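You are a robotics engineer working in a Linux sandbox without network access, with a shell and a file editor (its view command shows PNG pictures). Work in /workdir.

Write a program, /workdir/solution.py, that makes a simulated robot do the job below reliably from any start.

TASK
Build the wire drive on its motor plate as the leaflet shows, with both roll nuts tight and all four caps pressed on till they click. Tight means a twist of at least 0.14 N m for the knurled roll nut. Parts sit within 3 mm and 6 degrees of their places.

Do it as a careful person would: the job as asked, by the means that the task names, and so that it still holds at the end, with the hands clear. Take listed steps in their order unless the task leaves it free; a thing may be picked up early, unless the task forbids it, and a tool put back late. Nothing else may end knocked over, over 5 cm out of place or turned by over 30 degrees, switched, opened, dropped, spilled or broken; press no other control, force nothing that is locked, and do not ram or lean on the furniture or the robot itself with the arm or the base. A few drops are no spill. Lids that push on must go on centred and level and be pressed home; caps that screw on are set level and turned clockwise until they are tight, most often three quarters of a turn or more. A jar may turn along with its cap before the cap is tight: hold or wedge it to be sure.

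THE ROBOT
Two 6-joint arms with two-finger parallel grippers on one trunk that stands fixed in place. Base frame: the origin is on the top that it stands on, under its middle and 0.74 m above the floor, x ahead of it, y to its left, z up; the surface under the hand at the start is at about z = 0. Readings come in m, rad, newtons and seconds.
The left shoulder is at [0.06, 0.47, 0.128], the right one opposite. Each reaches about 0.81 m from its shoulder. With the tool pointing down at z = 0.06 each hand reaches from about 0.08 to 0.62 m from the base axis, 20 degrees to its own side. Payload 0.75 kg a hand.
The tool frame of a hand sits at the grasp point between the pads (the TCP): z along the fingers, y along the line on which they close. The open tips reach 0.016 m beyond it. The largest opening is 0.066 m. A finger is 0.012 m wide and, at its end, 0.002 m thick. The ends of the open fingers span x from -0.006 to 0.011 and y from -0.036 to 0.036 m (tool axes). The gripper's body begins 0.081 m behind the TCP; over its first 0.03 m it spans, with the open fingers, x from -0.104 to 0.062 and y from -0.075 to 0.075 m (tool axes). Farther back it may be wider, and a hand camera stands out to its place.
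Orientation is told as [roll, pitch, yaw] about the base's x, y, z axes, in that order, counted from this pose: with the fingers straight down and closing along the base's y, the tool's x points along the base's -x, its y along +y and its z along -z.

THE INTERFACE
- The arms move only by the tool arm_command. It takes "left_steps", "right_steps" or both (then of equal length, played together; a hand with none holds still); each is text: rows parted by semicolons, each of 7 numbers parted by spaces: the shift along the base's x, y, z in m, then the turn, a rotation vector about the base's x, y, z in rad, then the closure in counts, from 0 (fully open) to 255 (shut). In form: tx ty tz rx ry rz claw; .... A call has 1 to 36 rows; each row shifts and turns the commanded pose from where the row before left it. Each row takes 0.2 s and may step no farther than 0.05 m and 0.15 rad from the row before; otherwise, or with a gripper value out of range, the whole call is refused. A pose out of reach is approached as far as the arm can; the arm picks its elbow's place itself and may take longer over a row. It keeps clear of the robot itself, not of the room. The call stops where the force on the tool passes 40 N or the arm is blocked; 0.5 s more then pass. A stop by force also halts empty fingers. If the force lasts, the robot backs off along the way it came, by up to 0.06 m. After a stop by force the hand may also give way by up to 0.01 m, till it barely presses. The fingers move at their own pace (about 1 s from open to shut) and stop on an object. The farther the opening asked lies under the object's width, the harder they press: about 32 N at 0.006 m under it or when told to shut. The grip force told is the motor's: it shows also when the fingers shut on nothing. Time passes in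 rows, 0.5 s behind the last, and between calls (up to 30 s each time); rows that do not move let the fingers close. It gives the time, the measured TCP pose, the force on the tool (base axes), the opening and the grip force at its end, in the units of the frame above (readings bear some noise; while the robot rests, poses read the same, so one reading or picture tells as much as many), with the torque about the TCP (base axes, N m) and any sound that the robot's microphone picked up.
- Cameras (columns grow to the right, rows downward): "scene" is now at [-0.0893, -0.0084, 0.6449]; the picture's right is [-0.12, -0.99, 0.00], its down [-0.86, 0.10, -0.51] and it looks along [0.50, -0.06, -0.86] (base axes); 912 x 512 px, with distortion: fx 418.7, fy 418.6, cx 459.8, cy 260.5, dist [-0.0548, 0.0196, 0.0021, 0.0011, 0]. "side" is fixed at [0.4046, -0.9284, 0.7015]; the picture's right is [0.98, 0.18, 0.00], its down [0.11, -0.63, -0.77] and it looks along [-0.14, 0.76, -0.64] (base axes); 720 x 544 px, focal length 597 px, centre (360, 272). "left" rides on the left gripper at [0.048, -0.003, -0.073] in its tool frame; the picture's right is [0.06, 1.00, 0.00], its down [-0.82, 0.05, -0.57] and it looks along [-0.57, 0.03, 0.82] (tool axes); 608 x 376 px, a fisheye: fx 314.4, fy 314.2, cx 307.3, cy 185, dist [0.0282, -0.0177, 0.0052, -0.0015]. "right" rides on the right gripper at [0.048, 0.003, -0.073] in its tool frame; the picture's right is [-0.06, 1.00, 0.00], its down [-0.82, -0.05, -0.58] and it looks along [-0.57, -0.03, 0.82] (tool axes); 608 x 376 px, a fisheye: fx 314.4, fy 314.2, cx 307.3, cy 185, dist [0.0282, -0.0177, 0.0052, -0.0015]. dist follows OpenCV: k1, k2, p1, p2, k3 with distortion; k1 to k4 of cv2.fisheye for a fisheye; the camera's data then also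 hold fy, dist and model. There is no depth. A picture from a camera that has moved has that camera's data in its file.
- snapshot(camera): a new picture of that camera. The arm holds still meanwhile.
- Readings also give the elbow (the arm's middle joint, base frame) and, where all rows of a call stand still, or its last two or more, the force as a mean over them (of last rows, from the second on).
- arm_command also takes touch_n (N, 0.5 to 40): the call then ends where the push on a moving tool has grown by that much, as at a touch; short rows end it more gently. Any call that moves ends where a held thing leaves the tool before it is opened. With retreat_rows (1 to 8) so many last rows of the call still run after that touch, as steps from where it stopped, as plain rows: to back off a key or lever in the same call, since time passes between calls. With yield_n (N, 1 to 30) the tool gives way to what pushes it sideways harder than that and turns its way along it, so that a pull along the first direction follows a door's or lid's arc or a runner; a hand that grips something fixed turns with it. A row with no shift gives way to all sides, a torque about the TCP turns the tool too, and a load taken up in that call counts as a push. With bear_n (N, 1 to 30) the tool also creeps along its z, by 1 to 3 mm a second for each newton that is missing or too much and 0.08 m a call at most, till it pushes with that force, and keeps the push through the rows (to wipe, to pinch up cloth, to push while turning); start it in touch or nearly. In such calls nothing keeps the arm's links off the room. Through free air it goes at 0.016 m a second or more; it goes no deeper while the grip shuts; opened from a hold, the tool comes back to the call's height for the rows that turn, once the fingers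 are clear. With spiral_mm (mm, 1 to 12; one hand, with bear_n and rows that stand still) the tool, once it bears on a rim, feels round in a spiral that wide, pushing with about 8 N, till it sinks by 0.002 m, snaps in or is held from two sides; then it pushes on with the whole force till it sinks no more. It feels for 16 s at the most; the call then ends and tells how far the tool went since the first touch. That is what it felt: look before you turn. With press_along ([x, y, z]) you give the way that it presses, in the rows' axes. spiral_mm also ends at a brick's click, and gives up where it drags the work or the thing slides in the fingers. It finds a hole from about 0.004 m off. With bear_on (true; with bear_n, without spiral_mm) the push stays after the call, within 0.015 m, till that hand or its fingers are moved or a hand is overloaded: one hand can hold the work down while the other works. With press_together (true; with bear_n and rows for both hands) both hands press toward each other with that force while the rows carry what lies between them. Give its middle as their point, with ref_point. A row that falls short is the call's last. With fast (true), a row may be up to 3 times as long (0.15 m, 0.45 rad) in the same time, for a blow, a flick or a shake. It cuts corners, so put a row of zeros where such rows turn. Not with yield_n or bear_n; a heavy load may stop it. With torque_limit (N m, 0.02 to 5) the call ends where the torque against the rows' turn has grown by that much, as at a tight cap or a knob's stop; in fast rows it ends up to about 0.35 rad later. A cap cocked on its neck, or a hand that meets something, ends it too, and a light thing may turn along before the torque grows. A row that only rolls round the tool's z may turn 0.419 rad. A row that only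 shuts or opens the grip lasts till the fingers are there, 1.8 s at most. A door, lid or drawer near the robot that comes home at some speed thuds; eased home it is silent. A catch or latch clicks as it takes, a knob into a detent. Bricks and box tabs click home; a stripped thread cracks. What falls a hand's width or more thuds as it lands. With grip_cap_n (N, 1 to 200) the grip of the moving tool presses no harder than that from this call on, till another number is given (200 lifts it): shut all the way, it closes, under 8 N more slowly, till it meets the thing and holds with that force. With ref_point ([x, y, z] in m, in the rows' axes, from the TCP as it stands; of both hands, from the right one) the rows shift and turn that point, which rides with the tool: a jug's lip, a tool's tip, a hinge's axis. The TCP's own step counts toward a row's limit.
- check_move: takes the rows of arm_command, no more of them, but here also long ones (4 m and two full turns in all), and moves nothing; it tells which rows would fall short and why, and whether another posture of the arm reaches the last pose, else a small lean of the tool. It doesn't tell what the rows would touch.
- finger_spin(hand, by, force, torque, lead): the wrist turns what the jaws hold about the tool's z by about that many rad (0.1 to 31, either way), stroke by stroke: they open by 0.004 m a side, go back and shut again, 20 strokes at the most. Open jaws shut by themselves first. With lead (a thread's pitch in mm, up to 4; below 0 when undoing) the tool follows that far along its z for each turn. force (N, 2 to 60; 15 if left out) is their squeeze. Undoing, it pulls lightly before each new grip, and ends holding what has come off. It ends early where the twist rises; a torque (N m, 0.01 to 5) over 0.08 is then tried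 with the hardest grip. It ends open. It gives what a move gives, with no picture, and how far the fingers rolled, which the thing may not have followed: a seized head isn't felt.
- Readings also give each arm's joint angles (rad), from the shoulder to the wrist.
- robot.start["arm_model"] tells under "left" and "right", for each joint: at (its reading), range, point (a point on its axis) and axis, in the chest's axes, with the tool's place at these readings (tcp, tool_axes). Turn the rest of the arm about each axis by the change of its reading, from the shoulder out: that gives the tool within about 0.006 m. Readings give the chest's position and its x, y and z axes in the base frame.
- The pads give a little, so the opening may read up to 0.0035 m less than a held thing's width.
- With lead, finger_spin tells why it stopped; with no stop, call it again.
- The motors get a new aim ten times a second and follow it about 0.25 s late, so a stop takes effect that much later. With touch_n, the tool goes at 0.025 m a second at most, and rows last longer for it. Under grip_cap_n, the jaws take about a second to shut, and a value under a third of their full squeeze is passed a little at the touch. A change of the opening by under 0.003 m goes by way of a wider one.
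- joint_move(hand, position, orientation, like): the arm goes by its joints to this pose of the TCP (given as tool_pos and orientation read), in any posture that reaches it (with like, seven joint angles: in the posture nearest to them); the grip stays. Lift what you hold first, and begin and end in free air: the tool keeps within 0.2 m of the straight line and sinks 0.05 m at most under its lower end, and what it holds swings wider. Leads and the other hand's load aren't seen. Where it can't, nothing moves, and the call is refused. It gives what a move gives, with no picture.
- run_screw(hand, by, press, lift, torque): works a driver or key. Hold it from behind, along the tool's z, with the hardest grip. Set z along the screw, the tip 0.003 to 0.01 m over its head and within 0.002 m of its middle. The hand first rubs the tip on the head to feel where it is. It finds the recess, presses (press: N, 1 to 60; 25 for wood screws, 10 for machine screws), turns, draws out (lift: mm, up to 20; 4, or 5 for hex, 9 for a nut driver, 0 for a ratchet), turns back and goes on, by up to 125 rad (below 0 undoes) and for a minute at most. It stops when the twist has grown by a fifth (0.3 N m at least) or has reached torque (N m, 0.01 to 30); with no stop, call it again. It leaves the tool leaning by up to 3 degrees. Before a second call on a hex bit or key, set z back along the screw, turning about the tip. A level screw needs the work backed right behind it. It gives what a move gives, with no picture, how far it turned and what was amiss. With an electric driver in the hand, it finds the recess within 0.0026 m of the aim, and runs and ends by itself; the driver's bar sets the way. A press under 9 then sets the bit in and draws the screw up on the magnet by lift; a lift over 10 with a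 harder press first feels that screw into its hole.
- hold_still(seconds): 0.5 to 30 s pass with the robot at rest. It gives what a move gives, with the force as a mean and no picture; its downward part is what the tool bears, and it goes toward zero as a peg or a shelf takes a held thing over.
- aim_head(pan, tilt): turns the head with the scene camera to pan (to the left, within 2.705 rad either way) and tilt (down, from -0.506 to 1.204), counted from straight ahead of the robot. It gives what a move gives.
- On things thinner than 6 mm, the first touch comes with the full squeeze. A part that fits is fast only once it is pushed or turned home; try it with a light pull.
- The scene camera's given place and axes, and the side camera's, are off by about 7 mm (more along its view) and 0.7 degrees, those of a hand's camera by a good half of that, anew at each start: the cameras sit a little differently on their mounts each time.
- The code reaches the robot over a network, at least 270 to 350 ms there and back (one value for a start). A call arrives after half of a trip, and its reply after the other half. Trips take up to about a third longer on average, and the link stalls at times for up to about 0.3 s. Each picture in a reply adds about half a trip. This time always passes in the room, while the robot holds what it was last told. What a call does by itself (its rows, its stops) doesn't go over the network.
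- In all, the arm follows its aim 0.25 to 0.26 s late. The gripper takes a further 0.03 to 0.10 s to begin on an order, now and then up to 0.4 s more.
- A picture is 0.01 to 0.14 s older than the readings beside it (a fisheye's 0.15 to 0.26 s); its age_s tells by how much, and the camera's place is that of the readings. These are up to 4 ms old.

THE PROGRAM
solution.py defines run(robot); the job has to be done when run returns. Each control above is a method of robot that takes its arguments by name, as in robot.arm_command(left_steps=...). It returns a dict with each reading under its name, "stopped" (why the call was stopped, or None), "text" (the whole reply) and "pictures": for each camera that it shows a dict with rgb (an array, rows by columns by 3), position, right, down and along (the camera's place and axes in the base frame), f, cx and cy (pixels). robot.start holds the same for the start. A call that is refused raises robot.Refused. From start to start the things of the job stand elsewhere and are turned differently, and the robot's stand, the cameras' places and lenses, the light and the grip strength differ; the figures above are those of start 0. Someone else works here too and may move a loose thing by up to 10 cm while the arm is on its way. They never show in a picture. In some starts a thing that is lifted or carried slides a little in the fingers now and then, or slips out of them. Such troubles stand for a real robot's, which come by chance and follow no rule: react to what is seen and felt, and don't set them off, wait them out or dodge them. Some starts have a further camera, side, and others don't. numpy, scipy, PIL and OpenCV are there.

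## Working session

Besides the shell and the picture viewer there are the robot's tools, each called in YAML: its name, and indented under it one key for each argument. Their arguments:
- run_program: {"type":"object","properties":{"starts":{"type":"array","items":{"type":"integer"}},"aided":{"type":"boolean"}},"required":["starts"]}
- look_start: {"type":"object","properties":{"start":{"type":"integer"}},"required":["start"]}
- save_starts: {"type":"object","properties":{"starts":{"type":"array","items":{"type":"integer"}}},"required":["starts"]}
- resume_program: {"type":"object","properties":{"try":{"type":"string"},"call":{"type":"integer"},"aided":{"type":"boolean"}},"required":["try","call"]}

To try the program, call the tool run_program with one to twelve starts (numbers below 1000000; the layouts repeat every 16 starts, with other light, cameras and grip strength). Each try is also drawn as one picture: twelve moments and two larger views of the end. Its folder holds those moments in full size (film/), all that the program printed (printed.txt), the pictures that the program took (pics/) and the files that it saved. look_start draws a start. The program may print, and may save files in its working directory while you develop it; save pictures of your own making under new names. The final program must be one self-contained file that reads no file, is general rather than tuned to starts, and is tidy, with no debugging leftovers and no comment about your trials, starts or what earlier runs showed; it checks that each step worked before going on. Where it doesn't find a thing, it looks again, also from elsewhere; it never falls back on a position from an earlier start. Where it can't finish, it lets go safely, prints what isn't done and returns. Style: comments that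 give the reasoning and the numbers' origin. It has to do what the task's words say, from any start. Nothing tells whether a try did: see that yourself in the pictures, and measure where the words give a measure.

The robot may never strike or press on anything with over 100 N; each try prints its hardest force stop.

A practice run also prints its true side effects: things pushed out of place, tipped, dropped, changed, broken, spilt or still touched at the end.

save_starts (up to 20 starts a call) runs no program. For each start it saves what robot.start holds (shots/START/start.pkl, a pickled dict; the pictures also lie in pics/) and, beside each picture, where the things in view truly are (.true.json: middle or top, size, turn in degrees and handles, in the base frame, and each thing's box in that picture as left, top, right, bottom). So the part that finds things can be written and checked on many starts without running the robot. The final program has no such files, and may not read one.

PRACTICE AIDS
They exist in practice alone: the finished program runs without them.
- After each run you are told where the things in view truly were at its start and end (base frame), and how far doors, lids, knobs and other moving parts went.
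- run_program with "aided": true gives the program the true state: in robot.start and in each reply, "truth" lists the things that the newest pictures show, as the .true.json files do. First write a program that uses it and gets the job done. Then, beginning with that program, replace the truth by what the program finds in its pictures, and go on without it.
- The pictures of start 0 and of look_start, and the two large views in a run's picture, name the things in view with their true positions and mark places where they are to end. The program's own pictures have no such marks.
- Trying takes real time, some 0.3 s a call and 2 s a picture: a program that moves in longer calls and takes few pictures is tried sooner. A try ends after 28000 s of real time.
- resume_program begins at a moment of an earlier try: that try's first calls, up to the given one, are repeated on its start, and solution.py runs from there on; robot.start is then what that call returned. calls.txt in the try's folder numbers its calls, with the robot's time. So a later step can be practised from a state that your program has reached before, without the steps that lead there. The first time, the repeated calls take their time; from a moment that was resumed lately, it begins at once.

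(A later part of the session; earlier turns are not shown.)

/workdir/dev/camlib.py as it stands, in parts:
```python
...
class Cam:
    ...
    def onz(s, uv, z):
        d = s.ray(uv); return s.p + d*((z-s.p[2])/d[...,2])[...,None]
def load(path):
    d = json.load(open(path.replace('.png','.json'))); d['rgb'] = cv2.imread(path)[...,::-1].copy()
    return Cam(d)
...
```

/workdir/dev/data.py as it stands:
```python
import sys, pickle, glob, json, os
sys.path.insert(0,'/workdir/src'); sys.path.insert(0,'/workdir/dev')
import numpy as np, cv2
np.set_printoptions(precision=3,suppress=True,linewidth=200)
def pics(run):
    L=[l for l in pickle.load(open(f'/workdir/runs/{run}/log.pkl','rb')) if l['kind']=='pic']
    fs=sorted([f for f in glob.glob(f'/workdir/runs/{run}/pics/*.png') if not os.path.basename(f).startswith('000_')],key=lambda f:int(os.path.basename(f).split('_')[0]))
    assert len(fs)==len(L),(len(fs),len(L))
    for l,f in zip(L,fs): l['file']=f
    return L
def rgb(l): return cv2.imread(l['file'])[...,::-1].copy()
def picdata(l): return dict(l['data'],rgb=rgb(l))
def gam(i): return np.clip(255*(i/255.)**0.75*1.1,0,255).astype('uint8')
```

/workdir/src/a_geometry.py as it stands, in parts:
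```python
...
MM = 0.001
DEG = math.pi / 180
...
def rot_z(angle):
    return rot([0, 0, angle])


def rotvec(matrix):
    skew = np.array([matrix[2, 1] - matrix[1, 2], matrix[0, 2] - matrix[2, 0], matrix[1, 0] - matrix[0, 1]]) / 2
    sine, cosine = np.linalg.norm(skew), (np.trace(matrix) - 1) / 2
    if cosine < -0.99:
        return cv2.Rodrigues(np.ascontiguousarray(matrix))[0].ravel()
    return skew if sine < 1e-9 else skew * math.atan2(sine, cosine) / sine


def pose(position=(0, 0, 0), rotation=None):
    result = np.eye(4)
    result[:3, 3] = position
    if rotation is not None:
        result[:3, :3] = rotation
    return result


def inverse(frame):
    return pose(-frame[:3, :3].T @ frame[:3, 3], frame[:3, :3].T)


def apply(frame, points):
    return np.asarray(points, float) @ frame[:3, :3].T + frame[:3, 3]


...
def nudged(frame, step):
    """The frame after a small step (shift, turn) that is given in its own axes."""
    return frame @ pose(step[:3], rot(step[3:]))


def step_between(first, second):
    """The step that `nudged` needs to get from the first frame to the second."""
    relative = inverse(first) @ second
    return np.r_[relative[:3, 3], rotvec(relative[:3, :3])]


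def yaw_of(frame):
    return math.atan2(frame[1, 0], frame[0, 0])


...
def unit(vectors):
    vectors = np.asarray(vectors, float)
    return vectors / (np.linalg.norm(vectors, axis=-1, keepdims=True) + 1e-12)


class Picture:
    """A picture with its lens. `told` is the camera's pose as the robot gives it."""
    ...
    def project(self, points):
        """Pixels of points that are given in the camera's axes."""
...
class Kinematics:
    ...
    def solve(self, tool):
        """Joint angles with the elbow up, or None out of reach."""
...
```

View /workdir/tmp/a.png

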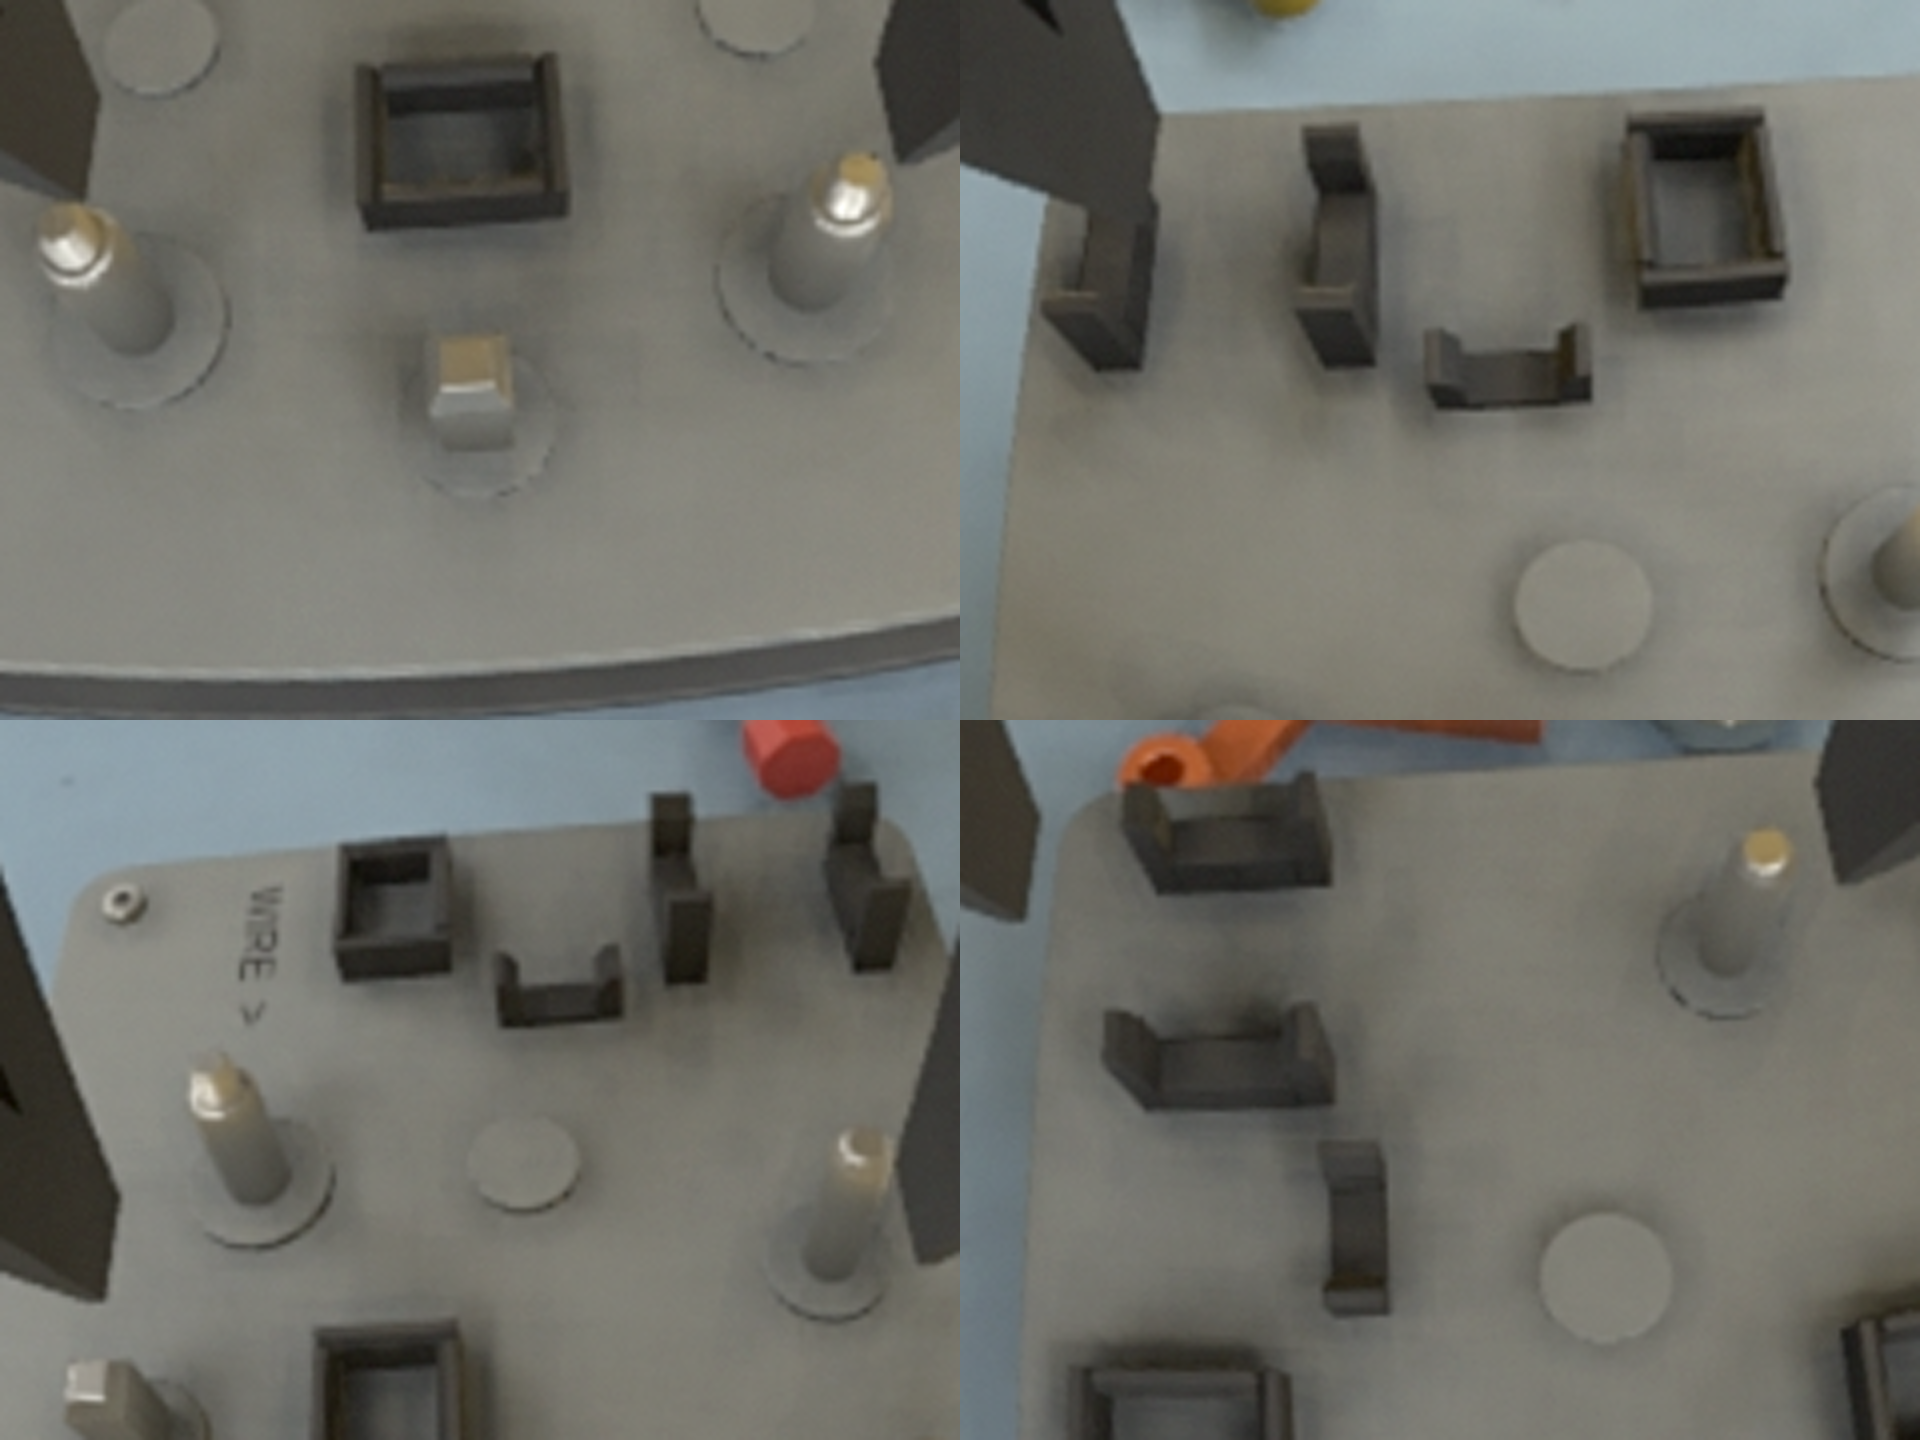

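```bash
cd /workdir/src && cat > b_shapes.py <<'EOF'
from a_geometry import *


# ----------------------------------------------------------------------------------------------
# Shapes: rigid sets of convex solids, used to predict pictures and to check clearances
# ----------------------------------------------------------------------------------------------

# Rough colours under white light. Only the sense of the contrast between two of them is relied on.
COLOURS = {
    "table": (140, 165, 190), "plate": (135, 135, 130), "steel": (160, 158, 150), "black": (45, 45, 45),
    "base": (70, 70, 70), "hole": (60, 60, 60), "white": (225, 220, 210), "red": (210, 65, 55),
    "orange": (225, 100, 40), "yellow": (225, 180, 40), "brass": (185, 135, 35), "blue": (55, 95, 170),
    "green": (45, 150, 70), "finger": (50, 50, 50), "unknown": (128, 128, 128),
}
MATERIALS = list(COLOURS)
MATERIAL = {name: index for index, name in enumerate(MATERIALS)}
ROUND = 32                                     # corners of a ring that stands for a circle


class Solid:
    """The convex body through a stack of rings with equally many corners (in mm)."""

    def __init__(self, rings, material, spacing=1.6):
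        self.rings = np.array(rings, float) * MM
        self.material = MATERIAL[material]
        self.spacing = spacing * MM
        self.corners = self.rings.reshape(-1, 3)
        self.centre = self.corners.mean(axis=0)
        self.radius = np.linalg.norm(self.corners - self.centre, axis=1).max()
        here, beside = self.rings, np.roll(self.rings, -1, axis=1)
        sides = np.cross(beside[1:] - here[:-1], here[1:] - beside[:-1]).reshape(-1, 3)
        ends = np.cross(here[[0, -1]], beside[[0, -1]]).sum(axis=1)
        anchors = np.vstack([here[:-1].reshape(-1, 3), here[[0, -1], 0]])
        normals = unit(np.vstack([sides, ends]) * 1e6)
        self.normals = normals * np.sign(np.sum(normals * (anchors - self.centre), axis=1))[:, None]
        self.offsets = np.sum(self.normals * anchors, axis=1)

    def moved(self, position=(0, 0, 0), rotation=None):
        return Solid(apply(pose(position, rotation), self.rings / MM), MATERIALS[self.material], self.spacing / MM)

    def edge_samples(self):
        """Rows of point, tangent, the two faces' normals, and 1 where the edge is only a facet of a round side."""
        count, corners = self.rings.shape[:2]
        smooth = corners == ROUND
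        sides = self.normals[:-2].reshape(count - 1, corners, 3)
        rows = []

        def line(start, end, first, second, facet):
            number = max(1, int(np.linalg.norm(end - start) / self.spacing + 0.31))
            for i in range(number):
                rows.append(np.r_[start + (end - start) * (i + 0.5) / number, unit(end - start), first, second, facet])

        for i, ring in enumerate(self.rings):
            stride = max(1, int(self.spacing / (np.linalg.norm(ring[1] - ring[0]) + 1e-9) + 0.31))
            for j in range(corners):
                below = sides[i - 1, j] if i > 0 else self.normals[-2]
                above = sides[i, j] if i < count - 1 else self.normals[-1]
                if not smooth:
                    line(ring[j], ring[(j + 1) % corners], below, above, 0)
                elif j % stride == 0:
                    rows.append(np.r_[ring[j], unit(ring[(j + 1) % corners] - ring[j - 1]), below, above, 0])
                if i < count - 1:
                    line(ring[j], self.rings[i + 1, j], sides[i, j - 1], sides[i, j], smooth)
        return np.array(rows)


def rectangle(x0, x1, y0, y1, z):
    return [(x0, y0, z), (x1, y0, z), (x1, y1, z), (x0, y1, z)]


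def block(x0, x1, y0, y1, z0, z1, material, spacing=1.6):
    return Solid([rectangle(x0, x1, y0, y1, z0), rectangle(x0, x1, y0, y1, z1)], material, spacing)


def turned(profile, material, x=0.0, y=0.0, corners=ROUND):
    """A body of revolution from (radius, height) pairs; with few corners, a prism with a flat towards x."""
    angles = (np.arange(corners) + 0.5) * 2 * math.pi / corners
    return Solid([np.c_[x + r * np.cos(angles), y + r * np.sin(angles), np.full(corners, z)] for r, z in profile],
                 material)


def disc(radius, z0, z1, material, x=0.0, y=0.0):
    return turned([(radius, z0), (radius, z1)], material, x, y)


class Shape:
    def __init__(self, solids):
        self.solids = list(solids)
        self.corners = np.vstack([solid.corners for solid in self.solids])
        self.centre = (self.corners.min(axis=0) + self.corners.max(axis=0)) / 2
        self.radius = np.linalg.norm(self.corners - self.centre, axis=1).max()
        samples = [solid.edge_samples() for solid in self.solids]
        self.edges = np.vstack(samples)
        self.edge_solid = np.repeat(np.arange(len(samples)), [len(rows) for rows in samples])

    def distance(self, points):
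        """A lower bound of each point's distance from the shape; negative inside."""
        result = np.full(len(points), np.inf)
        for solid in self.solids:
            result = np.minimum(result, (points @ solid.normals.T - solid.offsets).max(axis=1))
        return result


def cast(bodies, rays):
    """What each ray from the origin meets first among (shape, pose) pairs.

    Gives the range, the body's and the solid's index (-1 for nothing), the material and the face's normal.
    """
    count = len(rays)
    depth, normal = np.full(count, np.inf), np.zeros((count, 3))
    body_index, solid_index = np.full(count, -1), np.full(count, -1)
    material = np.full(count, MATERIAL["table"])
    for b, (shape, frame) in enumerate(bodies):
        origin, local = inverse(frame)[:3, 3], rays @ frame[:3, :3]
        for s, solid in enumerate(shape.solids):
            towards = solid.centre - origin
            along = local @ towards
            near = np.flatnonzero((towards @ towards - along * along < solid.radius ** 2) & (along > -solid.radius))
            if not len(near):
                continue
            slope = local[near] @ solid.normals.T
            slope[slope == 0] = 1e-12
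            reach = (solid.offsets - solid.normals @ origin) / slope
            entries = np.where(slope < 0, reach, -np.inf)
            face, enter = entries.argmax(axis=1), entries.max(axis=1)
            leave = np.where(slope > 0, reach, np.inf).min(axis=1)
            hit = (enter < leave) & (leave > 0) & (enter < depth[near])
            rows = near[hit]
            depth[rows], body_index[rows], solid_index[rows], material[rows] = enter[hit], b, s, solid.material
            normal[rows] = solid.normals[face[hit]] @ frame[:3, :3].T
    return depth, body_index, solid_index, material, normal
EOF
cat > c_edges.py <<'EOF'
from b_shapes import *


# ----------------------------------------------------------------------------------------------
# Fitting a shape's pose to the edges in a picture
# ----------------------------------------------------------------------------------------------

def contrast_table():
    """For each pair of materials, the way the colour must change from the first to the second (0: any way).

    Black is darker than anything under any light, and paint keeps its hue; bare metal may look like anything.
    """
    paints = ("red", "orange", "yellow", "brass", "blue", "green")
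    table = np.zeros((len(MATERIALS), len(MATERIALS), 3), np.float32)
    for a, first in enumerate(MATERIALS):
        for b, second in enumerate(MATERIALS):
            change = np.subtract(COLOURS[second], COLOURS[first]).astype(float)
            dark = [name in ("black", "finger") for name in (first, second)]
            if first == second or all(dark) or "hole" in (first, second):
                continue
            if {first, second} == {"blue", "table"}:
                table[a, b] = unit(change)
            elif first in paints or second in paints:
                table[a, b] = unit(change - change.mean())
            elif any(dark) and "steel" not in (first, second):
                table[a, b] = unit(change)
    return table


CONTRAST = contrast_table()


def gradients(picture):
    """Colour change per pixel along columns and rows, relative to the brightness nearby."""
    if not hasattr(picture, "slopes"):
        image = cv2.GaussianBlur(picture.rgb.astype(np.float32), (0, 0), 0.6)
        level = cv2.blur(image.mean(axis=2), (25, 25))[..., None] + 50.0
        picture.slopes = [cv2.Scharr(image, -1, *order) * (5.0 / level) for order in ((1, 0), (0, 1))]
    return picture.slopes


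def edge_strength(along_columns, along_rows, normal, contrast):
    """How strongly the colour changes across an edge's normal, in the expected sense and not along the edge."""
    nx, ny = normal[..., :1], normal[..., 1:]
    across, along = along_columns * nx + along_rows * ny, along_rows * nx - along_columns * ny
    size = np.sqrt(np.einsum("...c,...c->...", across, across))
    askew = np.sqrt(np.einsum("...c,...c->...", along, along))
    sense = np.einsum("...c,...c->...", across, np.broadcast_to(contrast, across.shape)) >= -0.05 * size
    return size, np.maximum(size - 1.3 * askew, 0) * sense


def saturate(strength):
    """0 for the grain of a picture (under 2 levels per pixel), towards 1 for any clear edge."""
    strength = np.maximum(strength - 2.0, 0)
    return strength / (strength + 6.0)


class Outline:
    """The edges that `bodies`, a list of (shape, pose in a common frame), show with that frame at `frame`."""

    def __init__(self, picture, bodies, frame, others=(), creases=0.4):
        self.picture = picture
        rows = np.vstack([np.c_[apply(at, shape.edges[:, :3]),
                                (shape.edges[:, 3:12].reshape(-1, 3) @ at[:3, :3].T).reshape(-1, 9),
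                                shape.edges[:, 12], np.full(len(shape.edges), b), shape.edge_solid]
                          for b, (shape, at) in enumerate(bodies)])
        view = inverse(frame)[:3, 3] - rows[:, :3]
        first, second = np.sum(rows[:, 6:9] * view, axis=1) > 0, np.sum(rows[:, 9:12] * view, axis=1) > 0
        rows = rows[np.where(rows[:, 12] > 0, first != second, first | second)]
        points = apply(frame, rows[:, :3])
        pixels = picture.project(points)
        inside = np.all((pixels > 4) & (pixels < (picture.width - 5, picture.height - 5)), axis=1)
        rows, points, pixels = rows[inside], points[inside], pixels[inside]
        tangent = unit(picture.project(points + rows[:, 3:6] @ frame[:3, :3].T * 1e-5) - pixels)
        normal = np.c_[-tangent[:, 1], tangent[:, 0]]

        # A ray to either side of each sample tells whether it is in view and what it parts.
        scene = [(shape, frame @ at) for shape, at in bodies] + list(others)
        rays = picture.rays(np.vstack([pixels - 1.2 * normal, pixels + 1.2 * normal])) if len(rows) else points
        depth, body, solid, material, face = (np.stack(np.split(value, 2)) for value in cast(scene, rays))
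        distance = np.linalg.norm(points, axis=1)
        own = (body == rows[:, 13]) & (solid == rows[:, 14])
        slack = 0.0015 + 4 * distance / picture.focal[0]
        visible = own.any(axis=0) & np.all(own | (depth > distance - slack), axis=0)
        visible &= np.all(material != MATERIAL["unknown"], axis=0)
        folded = (np.sum(face[0] * face[1], axis=1) < 0.8) | (depth.max(axis=0) > distance + 2 * slack)
        weight = np.where(material[0] != material[1], 1.0, creases * folded) * visible
        keep = weight > 0
        self.points, self.pixels, self.normal, self.weight = rows[keep, :3], pixels[keep], normal[keep], weight[keep]
        self.material = material[:, keep]
        self.body = rows[keep, 13].astype(int)
        self.contrast = CONTRAST[self.material[0], self.material[1]]

    def shift_scores(self, reach, samples=160):
        """The mean edge response for every shift of the whole outline by up to `reach` pixels."""
        size = 2 * reach + 1
        total = np.zeros((size, size), np.float32)
        chosen = np.unique(np.linspace(0, len(self.points) - 1, samples).astype(int)) if len(self.points) else []
        slopes = gradients(self.picture)
        for i in chosen:
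            column, row = np.rint(self.pixels[i]).astype(int) - reach
            top, left = max(row, 0), max(column, 0)
            windows = [slope[top:row + size, left:column + size] for slope in slopes]
            response = saturate(edge_strength(*windows, self.normal[i].astype(np.float32), self.contrast[i])[1])
            total[top - row:top - row + response.shape[0], left - column:left - column + response.shape[1]] += (
                self.weight[i] * response)
        return cv2.GaussianBlur(total, (0, 0), 1.0) / max(self.weight[chosen].sum(), 1.0)

    def candidates(self, reach):
        """Offsets along each normal at which the picture has an edge, and how clear each one is."""
        offsets = np.arange(-reach, reach + 0.01, 0.5)
        grid = (self.pixels[:, None] + offsets[None, :, None] * self.normal[:, None]).astype(np.float32)
        samples = [cv2.remap(slope, grid, None, cv2.INTER_CUBIC) for slope in gradients(self.picture)]
        size, strength = edge_strength(*samples, self.normal[:, None], self.contrast[:, None])
        before, middle, after = size[:, :-4], size[:, 2:-2], size[:, 4:]
        peak = (middle >= size[:, 1:-3]) & (middle > size[:, 3:-1])
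        fine = 0.5 * (after - before) / np.maximum(2 * middle - before - after, 1e-3)
        return offsets[2:-2] + np.clip(fine, -0.5, 0.5), saturate(strength[:, 2:-2]) * peak


class Fit:
    """A fitted pose, the information matrix of its step (own axes), and the share of edges that were found."""

    def __init__(self, frame, information=np.zeros((6, 6)), score=0.0, count=0):
        self.frame, self.information, self.score, self.count = frame, information, score, count


def pixel_slopes(picture, frame, points):
    """Pixels of points and their derivatives by a step of the frame."""
    seen = apply(frame, points)
    pixels = picture.project(seen)
    by_shift = np.stack([(picture.project(seen + frame[:3, k] * 1e-5) - pixels) / 1e-5 for k in range(3)], axis=2)
    return pixels, np.concatenate([by_shift, np.cross(points[:, None], by_shift)], axis=2)


def sure(*sigmas):
    """Information matrix from standard deviations."""
    return np.diag(1.0 / np.square(sigmas))


def fit_edges(picture, bodies, frame, prior, others=(), search=0, creases=0.4, centre=None, widths=(3.0, 1.2)):
    """Moves `frame` (in the camera's axes) till the bodies' edges lie on the picture's.

    `prior` is the information about the pose `centre` (the start, if left out); `search` is how many pixels
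    the whole outline is first slid about; `widths` are the pixel distances within which edges attract.
    """
    centre = frame if centre is None else centre
    noise = 1.2                                # px; neighbouring samples share their errors
    if search:
        outline = Outline(picture, bodies, frame, others, creases)
        if len(outline.points) < 8:
            return Fit(frame)
        scores = outline.shift_scores(search)
        shift = np.array(np.unravel_index(scores.argmax(), scores.shape)[::-1]) - search
        for _ in range(2):
            pixels, slopes = pixel_slopes(picture, frame, outline.points)
            slopes = slopes.reshape(-1, 6)
            frame = nudged(frame, np.linalg.solve(slopes.T @ slopes / len(pixels) * 4 + prior,
                                                  slopes.T @ (outline.pixels + shift - pixels).ravel() / len(pixels) * 4))
    result = Fit(frame)
    for width in widths:
        outline = Outline(picture, bodies, frame, others, creases)
        if len(outline.points) < 8:
            return Fit(frame)
        places, clearness = outline.candidates(math.ceil(2.5 * width) + 1)
        every = np.arange(len(places))
        for sigma in width * np.array([1.0, 0.85, 0.7, 0.6, 0.5, 0.5]):
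            pixels, slopes = pixel_slopes(picture, frame, outline.points)
            gaps = places - np.sum((pixels - outline.pixels) * outline.normal, axis=1)[:, None]
            pull = clearness * np.exp(-0.5 * (gaps / sigma) ** 2)
            best = pull.argmax(axis=1)
            gap, weight = gaps[every, best], pull[every, best] * outline.weight / noise ** 2
            across = np.einsum("nk,nkj->nj", outline.normal, slopes)
            information = across.T @ (across * weight[:, None])
            frame = nudged(frame, np.linalg.solve(information + prior,
                                                  across.T @ (weight * gap) + prior @ step_between(frame, centre)))
        found = np.minimum(clearness[every, best] * 2.0, 1.0) * np.exp(-0.5 * gap ** 2)
        result = Fit(frame, information, float(found @ outline.weight / outline.weight.sum()), len(found))
        result.outline, result.gap, result.found, result.weight = outline, gap, found, weight
    return result
EOF
cd ../dev && python3 -c "
from camlib import *
import glob
np.set_printoptions(precision=1,suppress=True)
fs=sorted(glob.glob('../runs/003_start0/pics/*.png'))[19:]
c=load(fs[0])
def P(c,u,v,z=0.06): return c.onz(np.array([607.-u,375.-v]),z)*1000
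o=P(c,287,278)
for n,uv in dict(sockL=(153,281),sockR=(422,264),padL=(222,252),padR=(349,244),pivL=(251,188),pivR=(313,184),axL=(224,313),axR=(354,305),sh=(290,333),scL=(141,357),scR=(446,338),front=(292,372),back=(285,147),left=(124,280),right=(452,262)).items(): print(n,P(c,*uv)-o)
print(o,c.p)
c=load(fs[5]); o=P(c,233,340)
for n,uv in dict(piv=(196,262),padL=(91,332),fork=(291,323),sad1=(316,280),sad1a=(295,290),sad1b=(340,287),sad2=(311,228)).items(): print(n,P(c,*uv)-o)
"
```

```text
sockL [-0.1 91.8  0. ]
sockR [  0.9 -91.7   0. ]
padL [18.9 42.   0. ]
padR [ 19.4 -42.1   0. ]
pivL [62.4 21.4  0. ]
pivR [ 62.7 -21.5   0. ]
axL [-21.3  42.    0. ]
axR [-20.9 -41.8   0. ]
sh [-35.7   0.3   0. ]
scL [-53.7 103.2   0. ]
scR [ -53.  -104.4    0. ]
front [-61.7   0.8   0. ]
back [92.3 -3.6  0. ]
left [  0.  115.2   0. ]
right [  -0.7 -115.2    0. ]
[280.5 -97.4  60. ] [ 0.3 -0.1  0.3]
piv [43.4 22.1  0. ]
padL [-1.2 84.3  0. ]
fork [  8.1 -29.5   0. ]
sad1 [ 30.5 -43.9   0. ]
sad1a [ 25.6 -32.5   0. ]
sad1b [ 25.6 -56.3   0. ]
sad2 [ 61.9 -43.7   0. ]
```

```bash
cd /workdir/dev && cat > ba.py <<'EOF'
from data import *
from plot import *
from c_edges import *
def draw(pic,bodies,frame,others=(),k=2,fit=None,roi=None,creases=0.4):
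    o=fit.outline if fit is not None and hasattr(fit,'outline') else Outline(pic,bodies,frame,others,creases)
    px=pic.project(apply(frame,o.points))
    if roi is not None:
        c=pic.project(apply(frame@bodies[0][1],bodies[0][0].centre)); r=roi[0] or int(bodies[0][0].radius/np.linalg.norm(frame[:3,3])*pic.focal[0]*1.1+6); k=roi[1]/(2*r)
        c=np.clip(np.rint(c),0,(pic.width-1,pic.height-1))+0.5; im=cv2.getRectSubPix(pic.rgb,(2*r,2*r),tuple(map(float,c))); px=px-(c-r+0.5); size=(roi[1],roi[1])
    else: im=pic.rgb; size=(int(pic.width*k),int(pic.height*k))
    im=cv2.resize(gam(im)[...,::-1],size,interpolation=cv2.INTER_CUBIC)
    for i,p in enumerate(px):
        col=(0,255,0) if fit is None or not hasattr(fit,'found') or fit.found[i]>0.4 else (255,0,255)
        cv2.circle(im,tuple(int(v) for v in np.rint(((p+0.5)*k-0.5)*16)),14 if o.weight[i]>0.9 else 8,col,-1,cv2.LINE_AA,4)
    return np.ascontiguousarray(im[::-1,::-1]) if pic.fisheye else im
def bundle(build,params,views,free,iters=4,widths=(2.5,1.2),creases=0.4,psig=3.0,minscore=0.3):
    """views: dicts with pic, frame, prior, centre, others; optional bodies(shape)"""
    params=dict(params); p0=np.array([params[k] for k in free])
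    for it in range(iters):
        sh=build(**params); D=[]
        for k in free:
            e=build(**dict(params,**{k:params[k]+1e-4})).edges
            if len(e)!=len(sh.edges): D.append(-(build(**dict(params,**{k:params[k]-1e-4})).edges[:,:3]-sh.edges[:,:3])/1e-4)
            else: D.append((e[:,:3]-sh.edges[:,:3])/1e-4)
        D=np.stack(D,-1)
        from scipy.spatial import cKDTree
        H=np.eye(len(free))/psig**2; g=(p0-np.array([params[k] for k in free]))/psig**2; sc=[]
        for v in views:
            bodies=v['bodies'](sh) if 'bodies' in v else [(sh,np.eye(4))]
            f=fit_edges(v['pic'],bodies,v['frame'],v['prior'],v['others'],creases=creases,centre=v['centre'],widths=widths); v['fit']=f; sc.append(f.score)
            if f.score<minscore: continue
            v['frame']=f.frame; o=f.outline
            idx=cKDTree(np.vstack([apply(a,s.edges[:,:3]) for s,a in bodies])).query(o.points)[1]
            Dall=np.vstack([np.einsum('ij,njk->nik',a[:3,:3],D) for s,a in bodies])
            _,sl=pixel_slopes(v['pic'],f.frame,o.points); A=np.einsum('nk,nkj->nj',o.normal,sl); B=np.einsum('nj,njk->nk',A[:,:3],Dall[idx]); w=f.weight
            Haa=A.T@(A*w[:,None])+v['prior']; Hab=A.T@(B*w[:,None]); ga=A.T@(w*f.gap)+v['prior']@step_between(f.frame,v['centre'])
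            H+=B.T@(B*w[:,None])-Hab.T@np.linalg.solve(Haa,Hab); g+=B.T@(w*f.gap)-Hab.T@np.linalg.solve(Haa,ga)
        d=np.linalg.solve(H,g)
        for k,x in zip(free,d): params[k]+=x*1.3
    sd=np.sqrt(np.diag(np.linalg.inv(H)))
    print('score %.3f'%np.mean(sc),'step %.2f'%np.abs(d).max(),' '.join('%s=%.2f%s'%(k,params[k],'(%.1f)'%s if s>0.15 else '') for k,s in zip(free,sd)))
    return params
FH=Shape([Solid([rectangle(-34,36,-4,28,-56),rectangle(-11,13,-4,6,20)],'unknown',50)])
def hull(l,pic):
    T=inverse(pic.told)@l['told']; w=l['width']/2
    return [(FH,T@pose([0,w,0])),(FH,T@pose([0,-w,0],np.diag([1.,-1,1])))]
EOF
cat > platefit.py <<'EOF'
from ba import *
def ring(x0,x1,y,r,z):
    a=(np.arange(8))/7*np.pi/2
    return np.vstack([np.c_[cx+r*np.cos(a+k*np.pi/2),cy+r*np.sin(a+k*np.pi/2),np.full(8,z)] for k,(cx,cy) in enumerate([(x1-r,y-r),(x0+r,y-r),(x0+r,r-y),(x1-r,r-y)])])[[0,2,5,7,8,10,13,15,16,18,21,23,24,26,29,31]]
def cheek(half,inner,outer,h,ch,lip):
    return Solid([rectangle(-half,half,inner,outer,0),rectangle(-half,half,inner,outer,h-ch),rectangle(-half,half,outer-lip,outer,h)],'black')
def build(x0,x1,py,pr,pt,sy,sox,soy,six,siy,sh,sch,sl,fx,fy,fw,fi,fo,fh,fb,fch,d1,d2,dy,dw,di,do,dh,db,dch,scx,scy,scr,sch2,ax,ay,ar,ah,ar2,ah2,aw,awh,vx,vy,vr,vh,vr2,vw,mx,mr,mh,mr2,mw,padx,pady,padr,bx0,bx1,by,bz,sx):
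    S=[Solid([ring(x0,x1,py,pr,-pt),ring(x0,x1,py,pr,0)],'plate',3.0),block(bx0,bx1,-by,by,bz-6,bz,'base',4.0)]
    for y in (-sy,0,sy):
        for k in range(4):
            S.append((cheek(sox,siy,soy,sh,sch,sl) if k%2==0 else cheek(siy,six,sox,sh,sch,sl)).moved((sx if y else 0,y,0),rot_z(k*np.pi/2)))
    for s in (1,-1):
        for k in (1,3): S.append(cheek(fw,fi,fo,fh,fch,sl).moved((fx,s*fy,0),rot_z(k*np.pi/2)))
        S.append(block(fx-fi,fx+fi,s*fy-fw,s*fy+fw,0,fb,'black'))
        for x in (d1,d2):
            for k in (0,2): S.append(cheek(dw,di,do,dh,dch,sl).moved((x,s*dy,0),rot_z(k*np.pi/2)))
            S.append(block(x-dw,x+dw,s*dy-di,s*dy+di,0,db,'black'))
        S+=[disc(scr,0,sch2,'steel',scx,s*scy),disc(aw,0,awh,'plate',ax,s*ay),disc(vw,0,awh,'plate',vx,s*vy),disc(padr,0,awh,'plate',padx,s*pady)]
        S+=[disc(ar,0,ah,'plate',ax,s*ay),turned([(ar-1,ah),(ar2,ah2)],'steel',ax,s*ay),disc(vr,0,vh-2.5,'plate',vx,s*vy),turned([(vr,vh-2.5),(vr2,vh)],'steel',vx,s*vy)]
    S+=[disc(mw,0,awh,'plate',mx,0),turned([(mr*2**.5,0),(mr*2**.5,mh-2.5)],'plate',mx,0,4),turned([(mr*2**.5,mh-2.5),(mr2*2**.5,mh)],'steel',mx,0,4)]
    return Shape(S)
P=dict(x0=-59,x1=88,py=110,pr=10,pt=6,sy=88,sox=10,soy=13,six=6.5,siy=9.5,sh=9,sch=2.5,sl=1,fx=26,fy=69,fw=3,fi=6.5,fo=10,fh=10,fb=2,fch=2.5,d1=47,d2=78,dy=83,dw=3,di=9.5,do=13,dh=18,db=5,dch=2.5,scx=-51,scy=99,scr=3.5,sch2=1.5,ax=-20,ay=40,ar=5,ah=26,ar2=2,ah2=32,aw=11,awh=1.5,vx=60,vy=20,vr=4,vh=28,vr2=2.5,vw=9,mx=-34,mr=4,mh=23,mr2=2.8,mw=8,padx=18.3,pady=40,padr=8,bx0=-62,bx1=92,by=125,bz=-60,sx=0)
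if __name__=='__main__':
    import time
    fs=sorted(glob.glob('../runs/003_start0/pics/*.png'))[19:]
    sh=build(**P); W=pose([0.281,-0.097,0.067],rot_z(0.0)); views=[]
    l0=pics('005_start0'); l0=[l for l in l0 if l['cam']=='right'][0]; p0=Picture(picdata(l0)); others=hull(l0,p0)
    pr=sure(.01,.01,.01,.05,.05,.05)
    for f in fs:
        pic=Picture(dict(json.load(open(f[:-3]+'json')),rgb=cv2.imread(f)[...,::-1])); F=inverse(pic.told)@W; t=time.time()
        fit=fit_edges(pic,[(sh,np.eye(4))],F,pr,others,search=25,widths=(7,5,3,2)); print(round(fit.score,2),fit.count,round(time.time()-t,2),step_between(W,pic.told@fit.frame)*1000)
        views.append(dict(pic=pic,frame=fit.frame,prior=pr,centre=F,others=others,fit=fit))
    free=[k for k in P if k not in('ay','sl','pt')]
    P=bundle(build,P,views,'x0 x1 py sy fx fy d1 d2 dy sh dh fh sox soy do fo scx scy'.split(),iters=3,widths=(6,5),minscore=0)
    P=bundle(build,P,views,free,iters=3,widths=(4,3),minscore=0)
    pickle.dump(P,open('P.pkl','wb')); sh=build(**P)
    grid([draw(v['pic'],[(sh,np.eye(4))],v['frame'],others,k=2.5)[300:,250:1200] for v in [views[i] for i in (0,4,7,11)]],2,'../tmp/a.png')
EOF
time python3 platefit.py
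```

```text
0.47 1101 0.34 [ -0.807  -0.601   2.786  -6.251 -25.665   7.675]
0.46 1020 0.21 [-5.199 -0.49   9.164 -9.521 -2.668  9.994]
0.48 1291 0.22 [ -1.191  -0.554   3.108  -5.703 -37.844  10.587]
0.48 809 0.14 [-2.587 -0.85   2.902 -9.695 -2.486  9.577]
0.44 1247 0.17 [ -0.864  -0.238   3.333   6.344 -41.42   10.608]
0.45 1051 0.14 [ -2.713  -1.684   3.574 -20.801 -27.298  10.018]
0.42 1983 0.21 [-10.719  -3.828   3.281 -17.006 -16.081  13.872]
0.46 1255 0.15 [ -8.765  -2.102   5.356 -34.295   5.627  23.43 ]
0.45 724 0.11 [ -7.357  -0.355   3.411 -10.007  39.045  27.648]
0.48 1186 0.15 [ -0.724  -9.017   1.144 -20.172 -17.111   2.141]
0.48 694 0.11 [ -0.484  -9.079   2.03  -22.966  23.621 -10.283]
0.49 944 0.19 [ -5.115  -0.835   7.668 -34.951  -3.515  10.489]
score 0.576 step 0.66 x0=-59.96 x1=89.47 py=108.76 sy=87.87 fx=25.17 fy=67.25 d1=45.09 d2=75.51 dy=81.81 sh=7.83 dh=19.77 fh=11.47(0.2) sox=9.33 soy=12.18 do=12.06 fo=9.56 scx=-49.27 scy=97.70
score 0.683 step 0.58 x0=-62.08 x1=90.87(0.2) py=111.53(0.2) pr=9.82(0.4) sy=89.91(0.2) sox=9.48 soy=12.40 six=6.10 siy=9.67 sh=8.44 sch=6.41(0.3) fx=25.74 fy=68.91 fw=3.55 fi=5.86 fo=9.71 fh=10.88(0.3) fb=1.47(0.2) fch=2.82(0.5) d1=46.14 d2=77.06(0.2) dy=83.77(0.2) dw=3.51 di=8.96 do=12.17 dh=20.12 db=8.84(0.2) dch=5.01(0.5) scx=-50.71 scy=100.59(0.2) scr=2.92 sch2=1.55(0.3) ax=-20.01 ar=4.70 ah=26.66(0.3) ar2=1.94 ah2=30.77(0.4) aw=11.14(0.2) awh=2.20(0.3) vx=60.38 vy=20.02 vr=3.43 vh=30.92(0.2) vr2=2.22 vw=9.36(0.2) mx=-33.77 mr=3.91 mh=22.31(0.4) mr2=2.72(0.2) mw=8.12(0.3) padx=18.46(0.2) pady=39.98(0.2) padr=8.14(0.2) bx0=-66.35(0.2) bx1=93.07(0.9) by=125.73(1.6) bz=-59.53(2.4) sx=-0.05
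real	0m50.230s
user	0m50.785s
sys	0m0.330s
```

View /workdir/tmp/a.png

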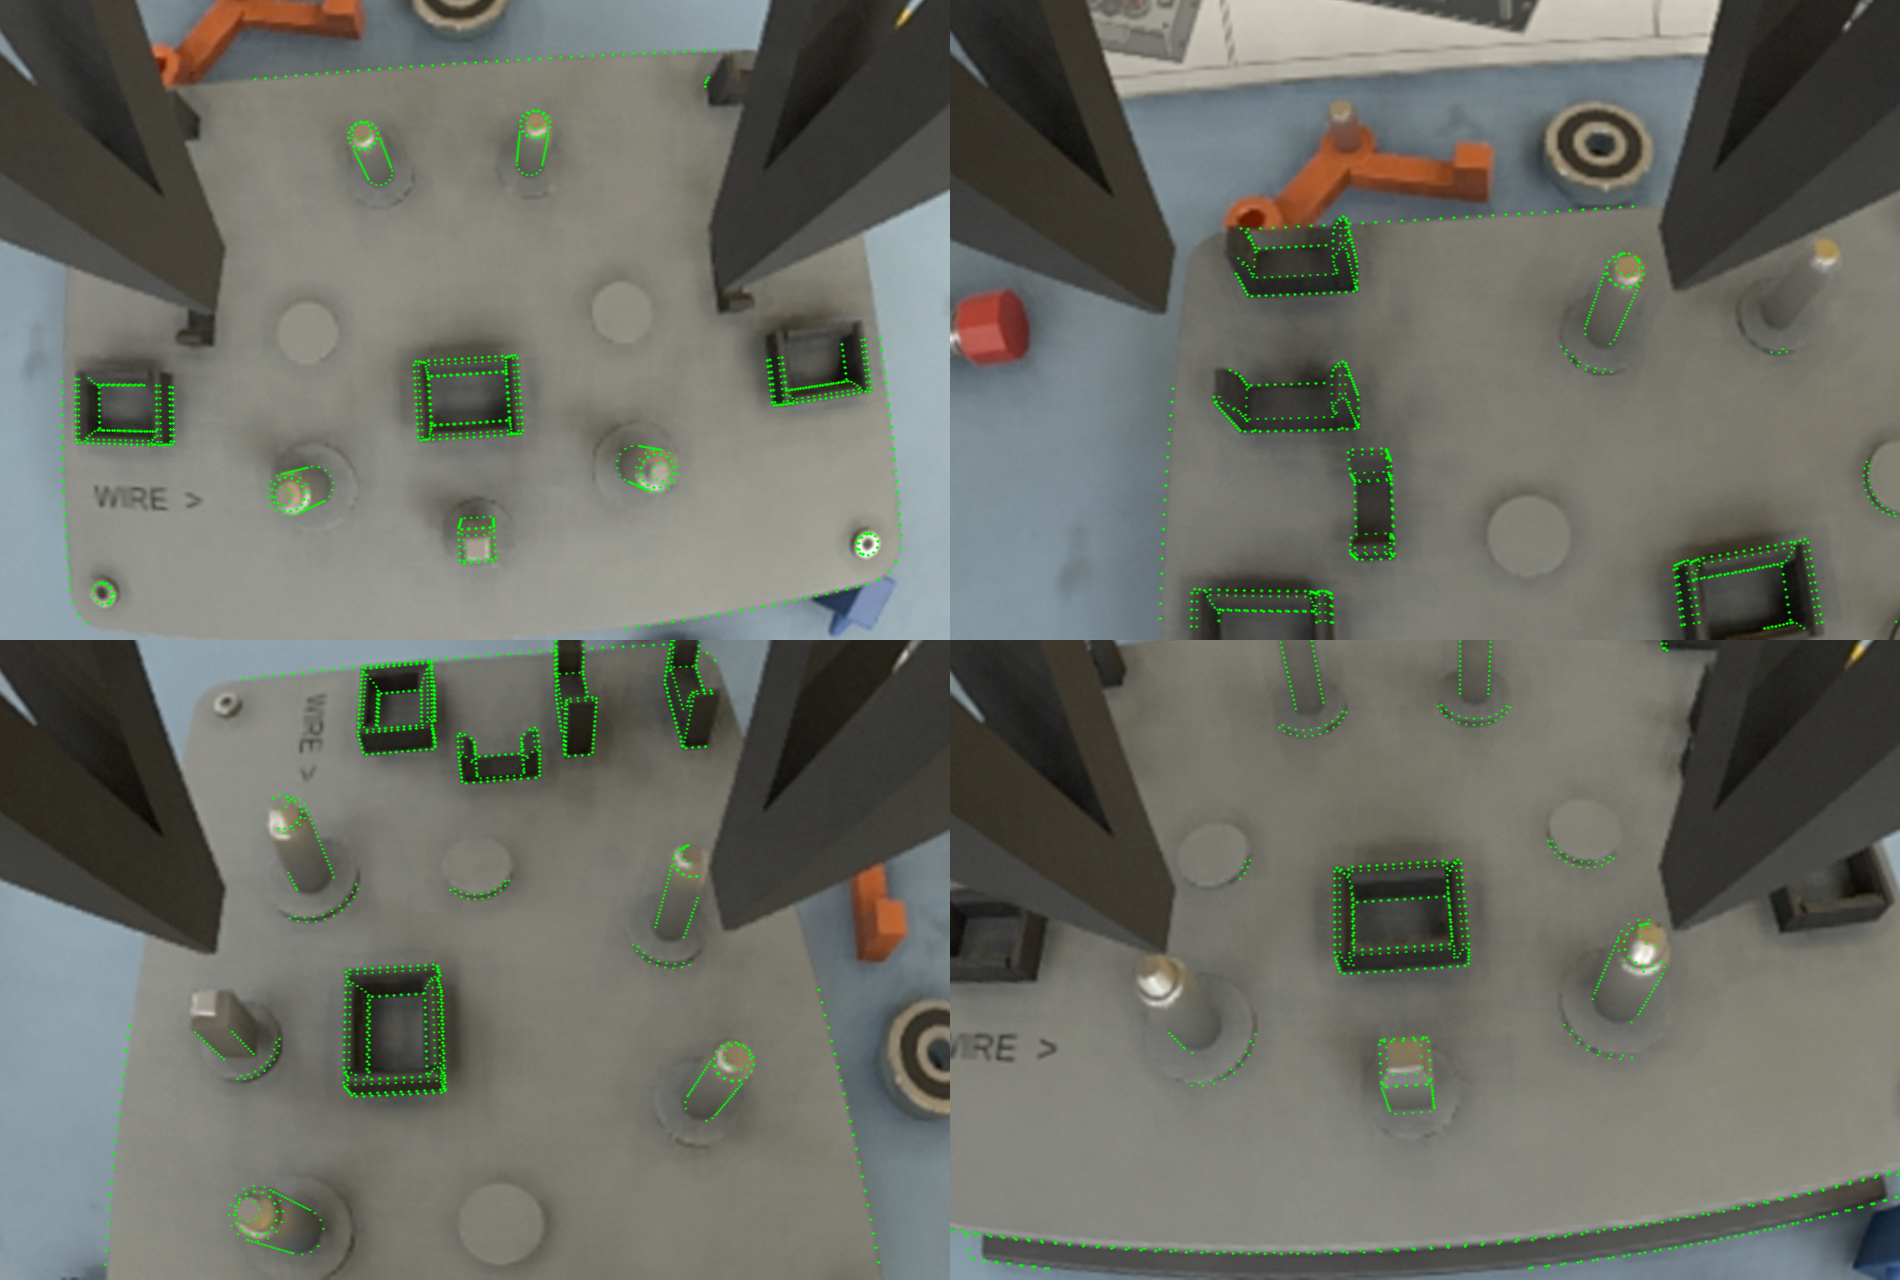

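```bash
cd /workdir/dev && cat > platefit2.py <<'EOF'
from platefit import *
P=pickle.load(open('P.pkl','rb')); P.update(by=120,sch=3,bz=-64); sh=build(**P); B=[(sh,np.eye(4))]
pr=sure(.01,.01,.01,.05,.05,.05); views=[]
for s,C in {0:(0.281,-0.097),2:(0.306,0.055),3:(0.274,-0.002),15:(0.345,0.061)}.items():
    L=pics(f'005_start{s}')
    pic=Picture(picdata(L[0]))
    f=max((fit_edges(pic,B,inverse(pic.told)@pose([*C,0.07],rot_z(y*DEG)),sure(.02,.02,.01,.015,.015,.1),search=12) for y in range(-16,17,4)),key=lambda f:f.score)
    W=pic.told@f.frame; print(s,'scene',f.score,W[:3,3],rotvec(W[:3,:3])/DEG); W=pose(W[:3,3],rot_z(yaw_of(W)))
    for l in L:
        if l['tag'] not in('plate','step'): continue
        pic=Picture(picdata(l)); others=hull(l,pic); F=inverse(pic.told)@W
        fit=fit_edges(pic,B,F,pr,others,search=45,widths=(6,4,2.5,1.2))
        if fit.score<0.6: fit=fit_edges(pic,B,fit.frame,pr,others,search=20,widths=(8,6,4,2.5,1.2),centre=F)
        del pic.slopes
        views.append(dict(pic=pic,frame=fit.frame,prior=pr*0.1,centre=F,others=others,score=fit.score,s=s,l=l))
    print(np.round([v['score'] for v in views if v['s']==s],2).min(),np.percentile([v['score'] for v in views if v['s']==s],[5,50]))
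free=[k for k in P if k not in('ay','pt','sx','pady')]
sub=[v for v in views if v['l']['tag']=='plate' and v['score']>0.55][::2]
P=bundle(build,P,sub,free,iters=5,widths=(2.0,),minscore=0.5)
pickle.dump(P,open('P2.pkl','wb')); B=[(build(**P),np.eye(4))]; out=[]
for v in views:
    f=fit_edges(v['pic'],B,v['frame'],pr*0.1,v['others'],centre=v['centre'],widths=(2,1.2)); del v['pic'].slopes
    out.append(dict(s=v['s'],l=v['l'],frame=f.frame,info=f.information,score=f.score,told=v['pic'].told))
pickle.dump(out,open('plateviews.pkl','wb'))
EOF
time python3 platefit2.py
```

```text
0 scene 0.7084883008602006 [ 0.288 -0.092  0.074] [ 0.532 -0.953 -0.254]
0.52 [0.615 0.645]
2 scene 0.7016887307308978 [0.317 0.056 0.053] [ 0.042 -0.048  0.535]
0.26 [0.388 0.695]
3 scene 0.7125738125773775 [ 0.271 -0.003  0.072] [ 0.127 -0.656  0.055]
0.18 [0.201 0.664]
15 scene 0.6658136523542486 [0.335 0.055 0.086] [ 0.342 -1.076 -0.095]
0.22 [0.586 0.69 ]
score 0.715 step 0.26 x0=-61.95 x1=91.29 py=111.66 pr=9.21 sy=90.05 sox=9.35 soy=12.34 six=6.32 siy=9.54 sh=8.43 sch=2.41 sl=0.02 fx=25.93 fy=69.04 fw=3.58 fi=5.99 fo=9.68 fh=10.69 fb=0.72 fch=2.33 d1=46.42 d2=77.40 dy=84.01 dw=3.47 di=8.64 do=12.21 dh=19.81 db=8.94 dch=2.28 scx=-50.79 scy=100.68 scr=3.15 sch2=1.22 ax=-20.06 ar=4.86 ah=26.00 ar2=1.90 ah2=30.27 aw=11.23 awh=3.15 vx=60.08 vy=20.02 vr=3.88 vh=31.41 vr2=2.05 vw=9.49 mx=-33.95 mr=4.00 mh=22.22 mr2=2.52 mw=9.25 padx=18.92 padr=8.36 bx0=-66.11 bx1=95.17 by=122.19 bz=-64.57(0.3)
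real	3m35.885s
user	3m45.950s
sys	0m3.275s
```

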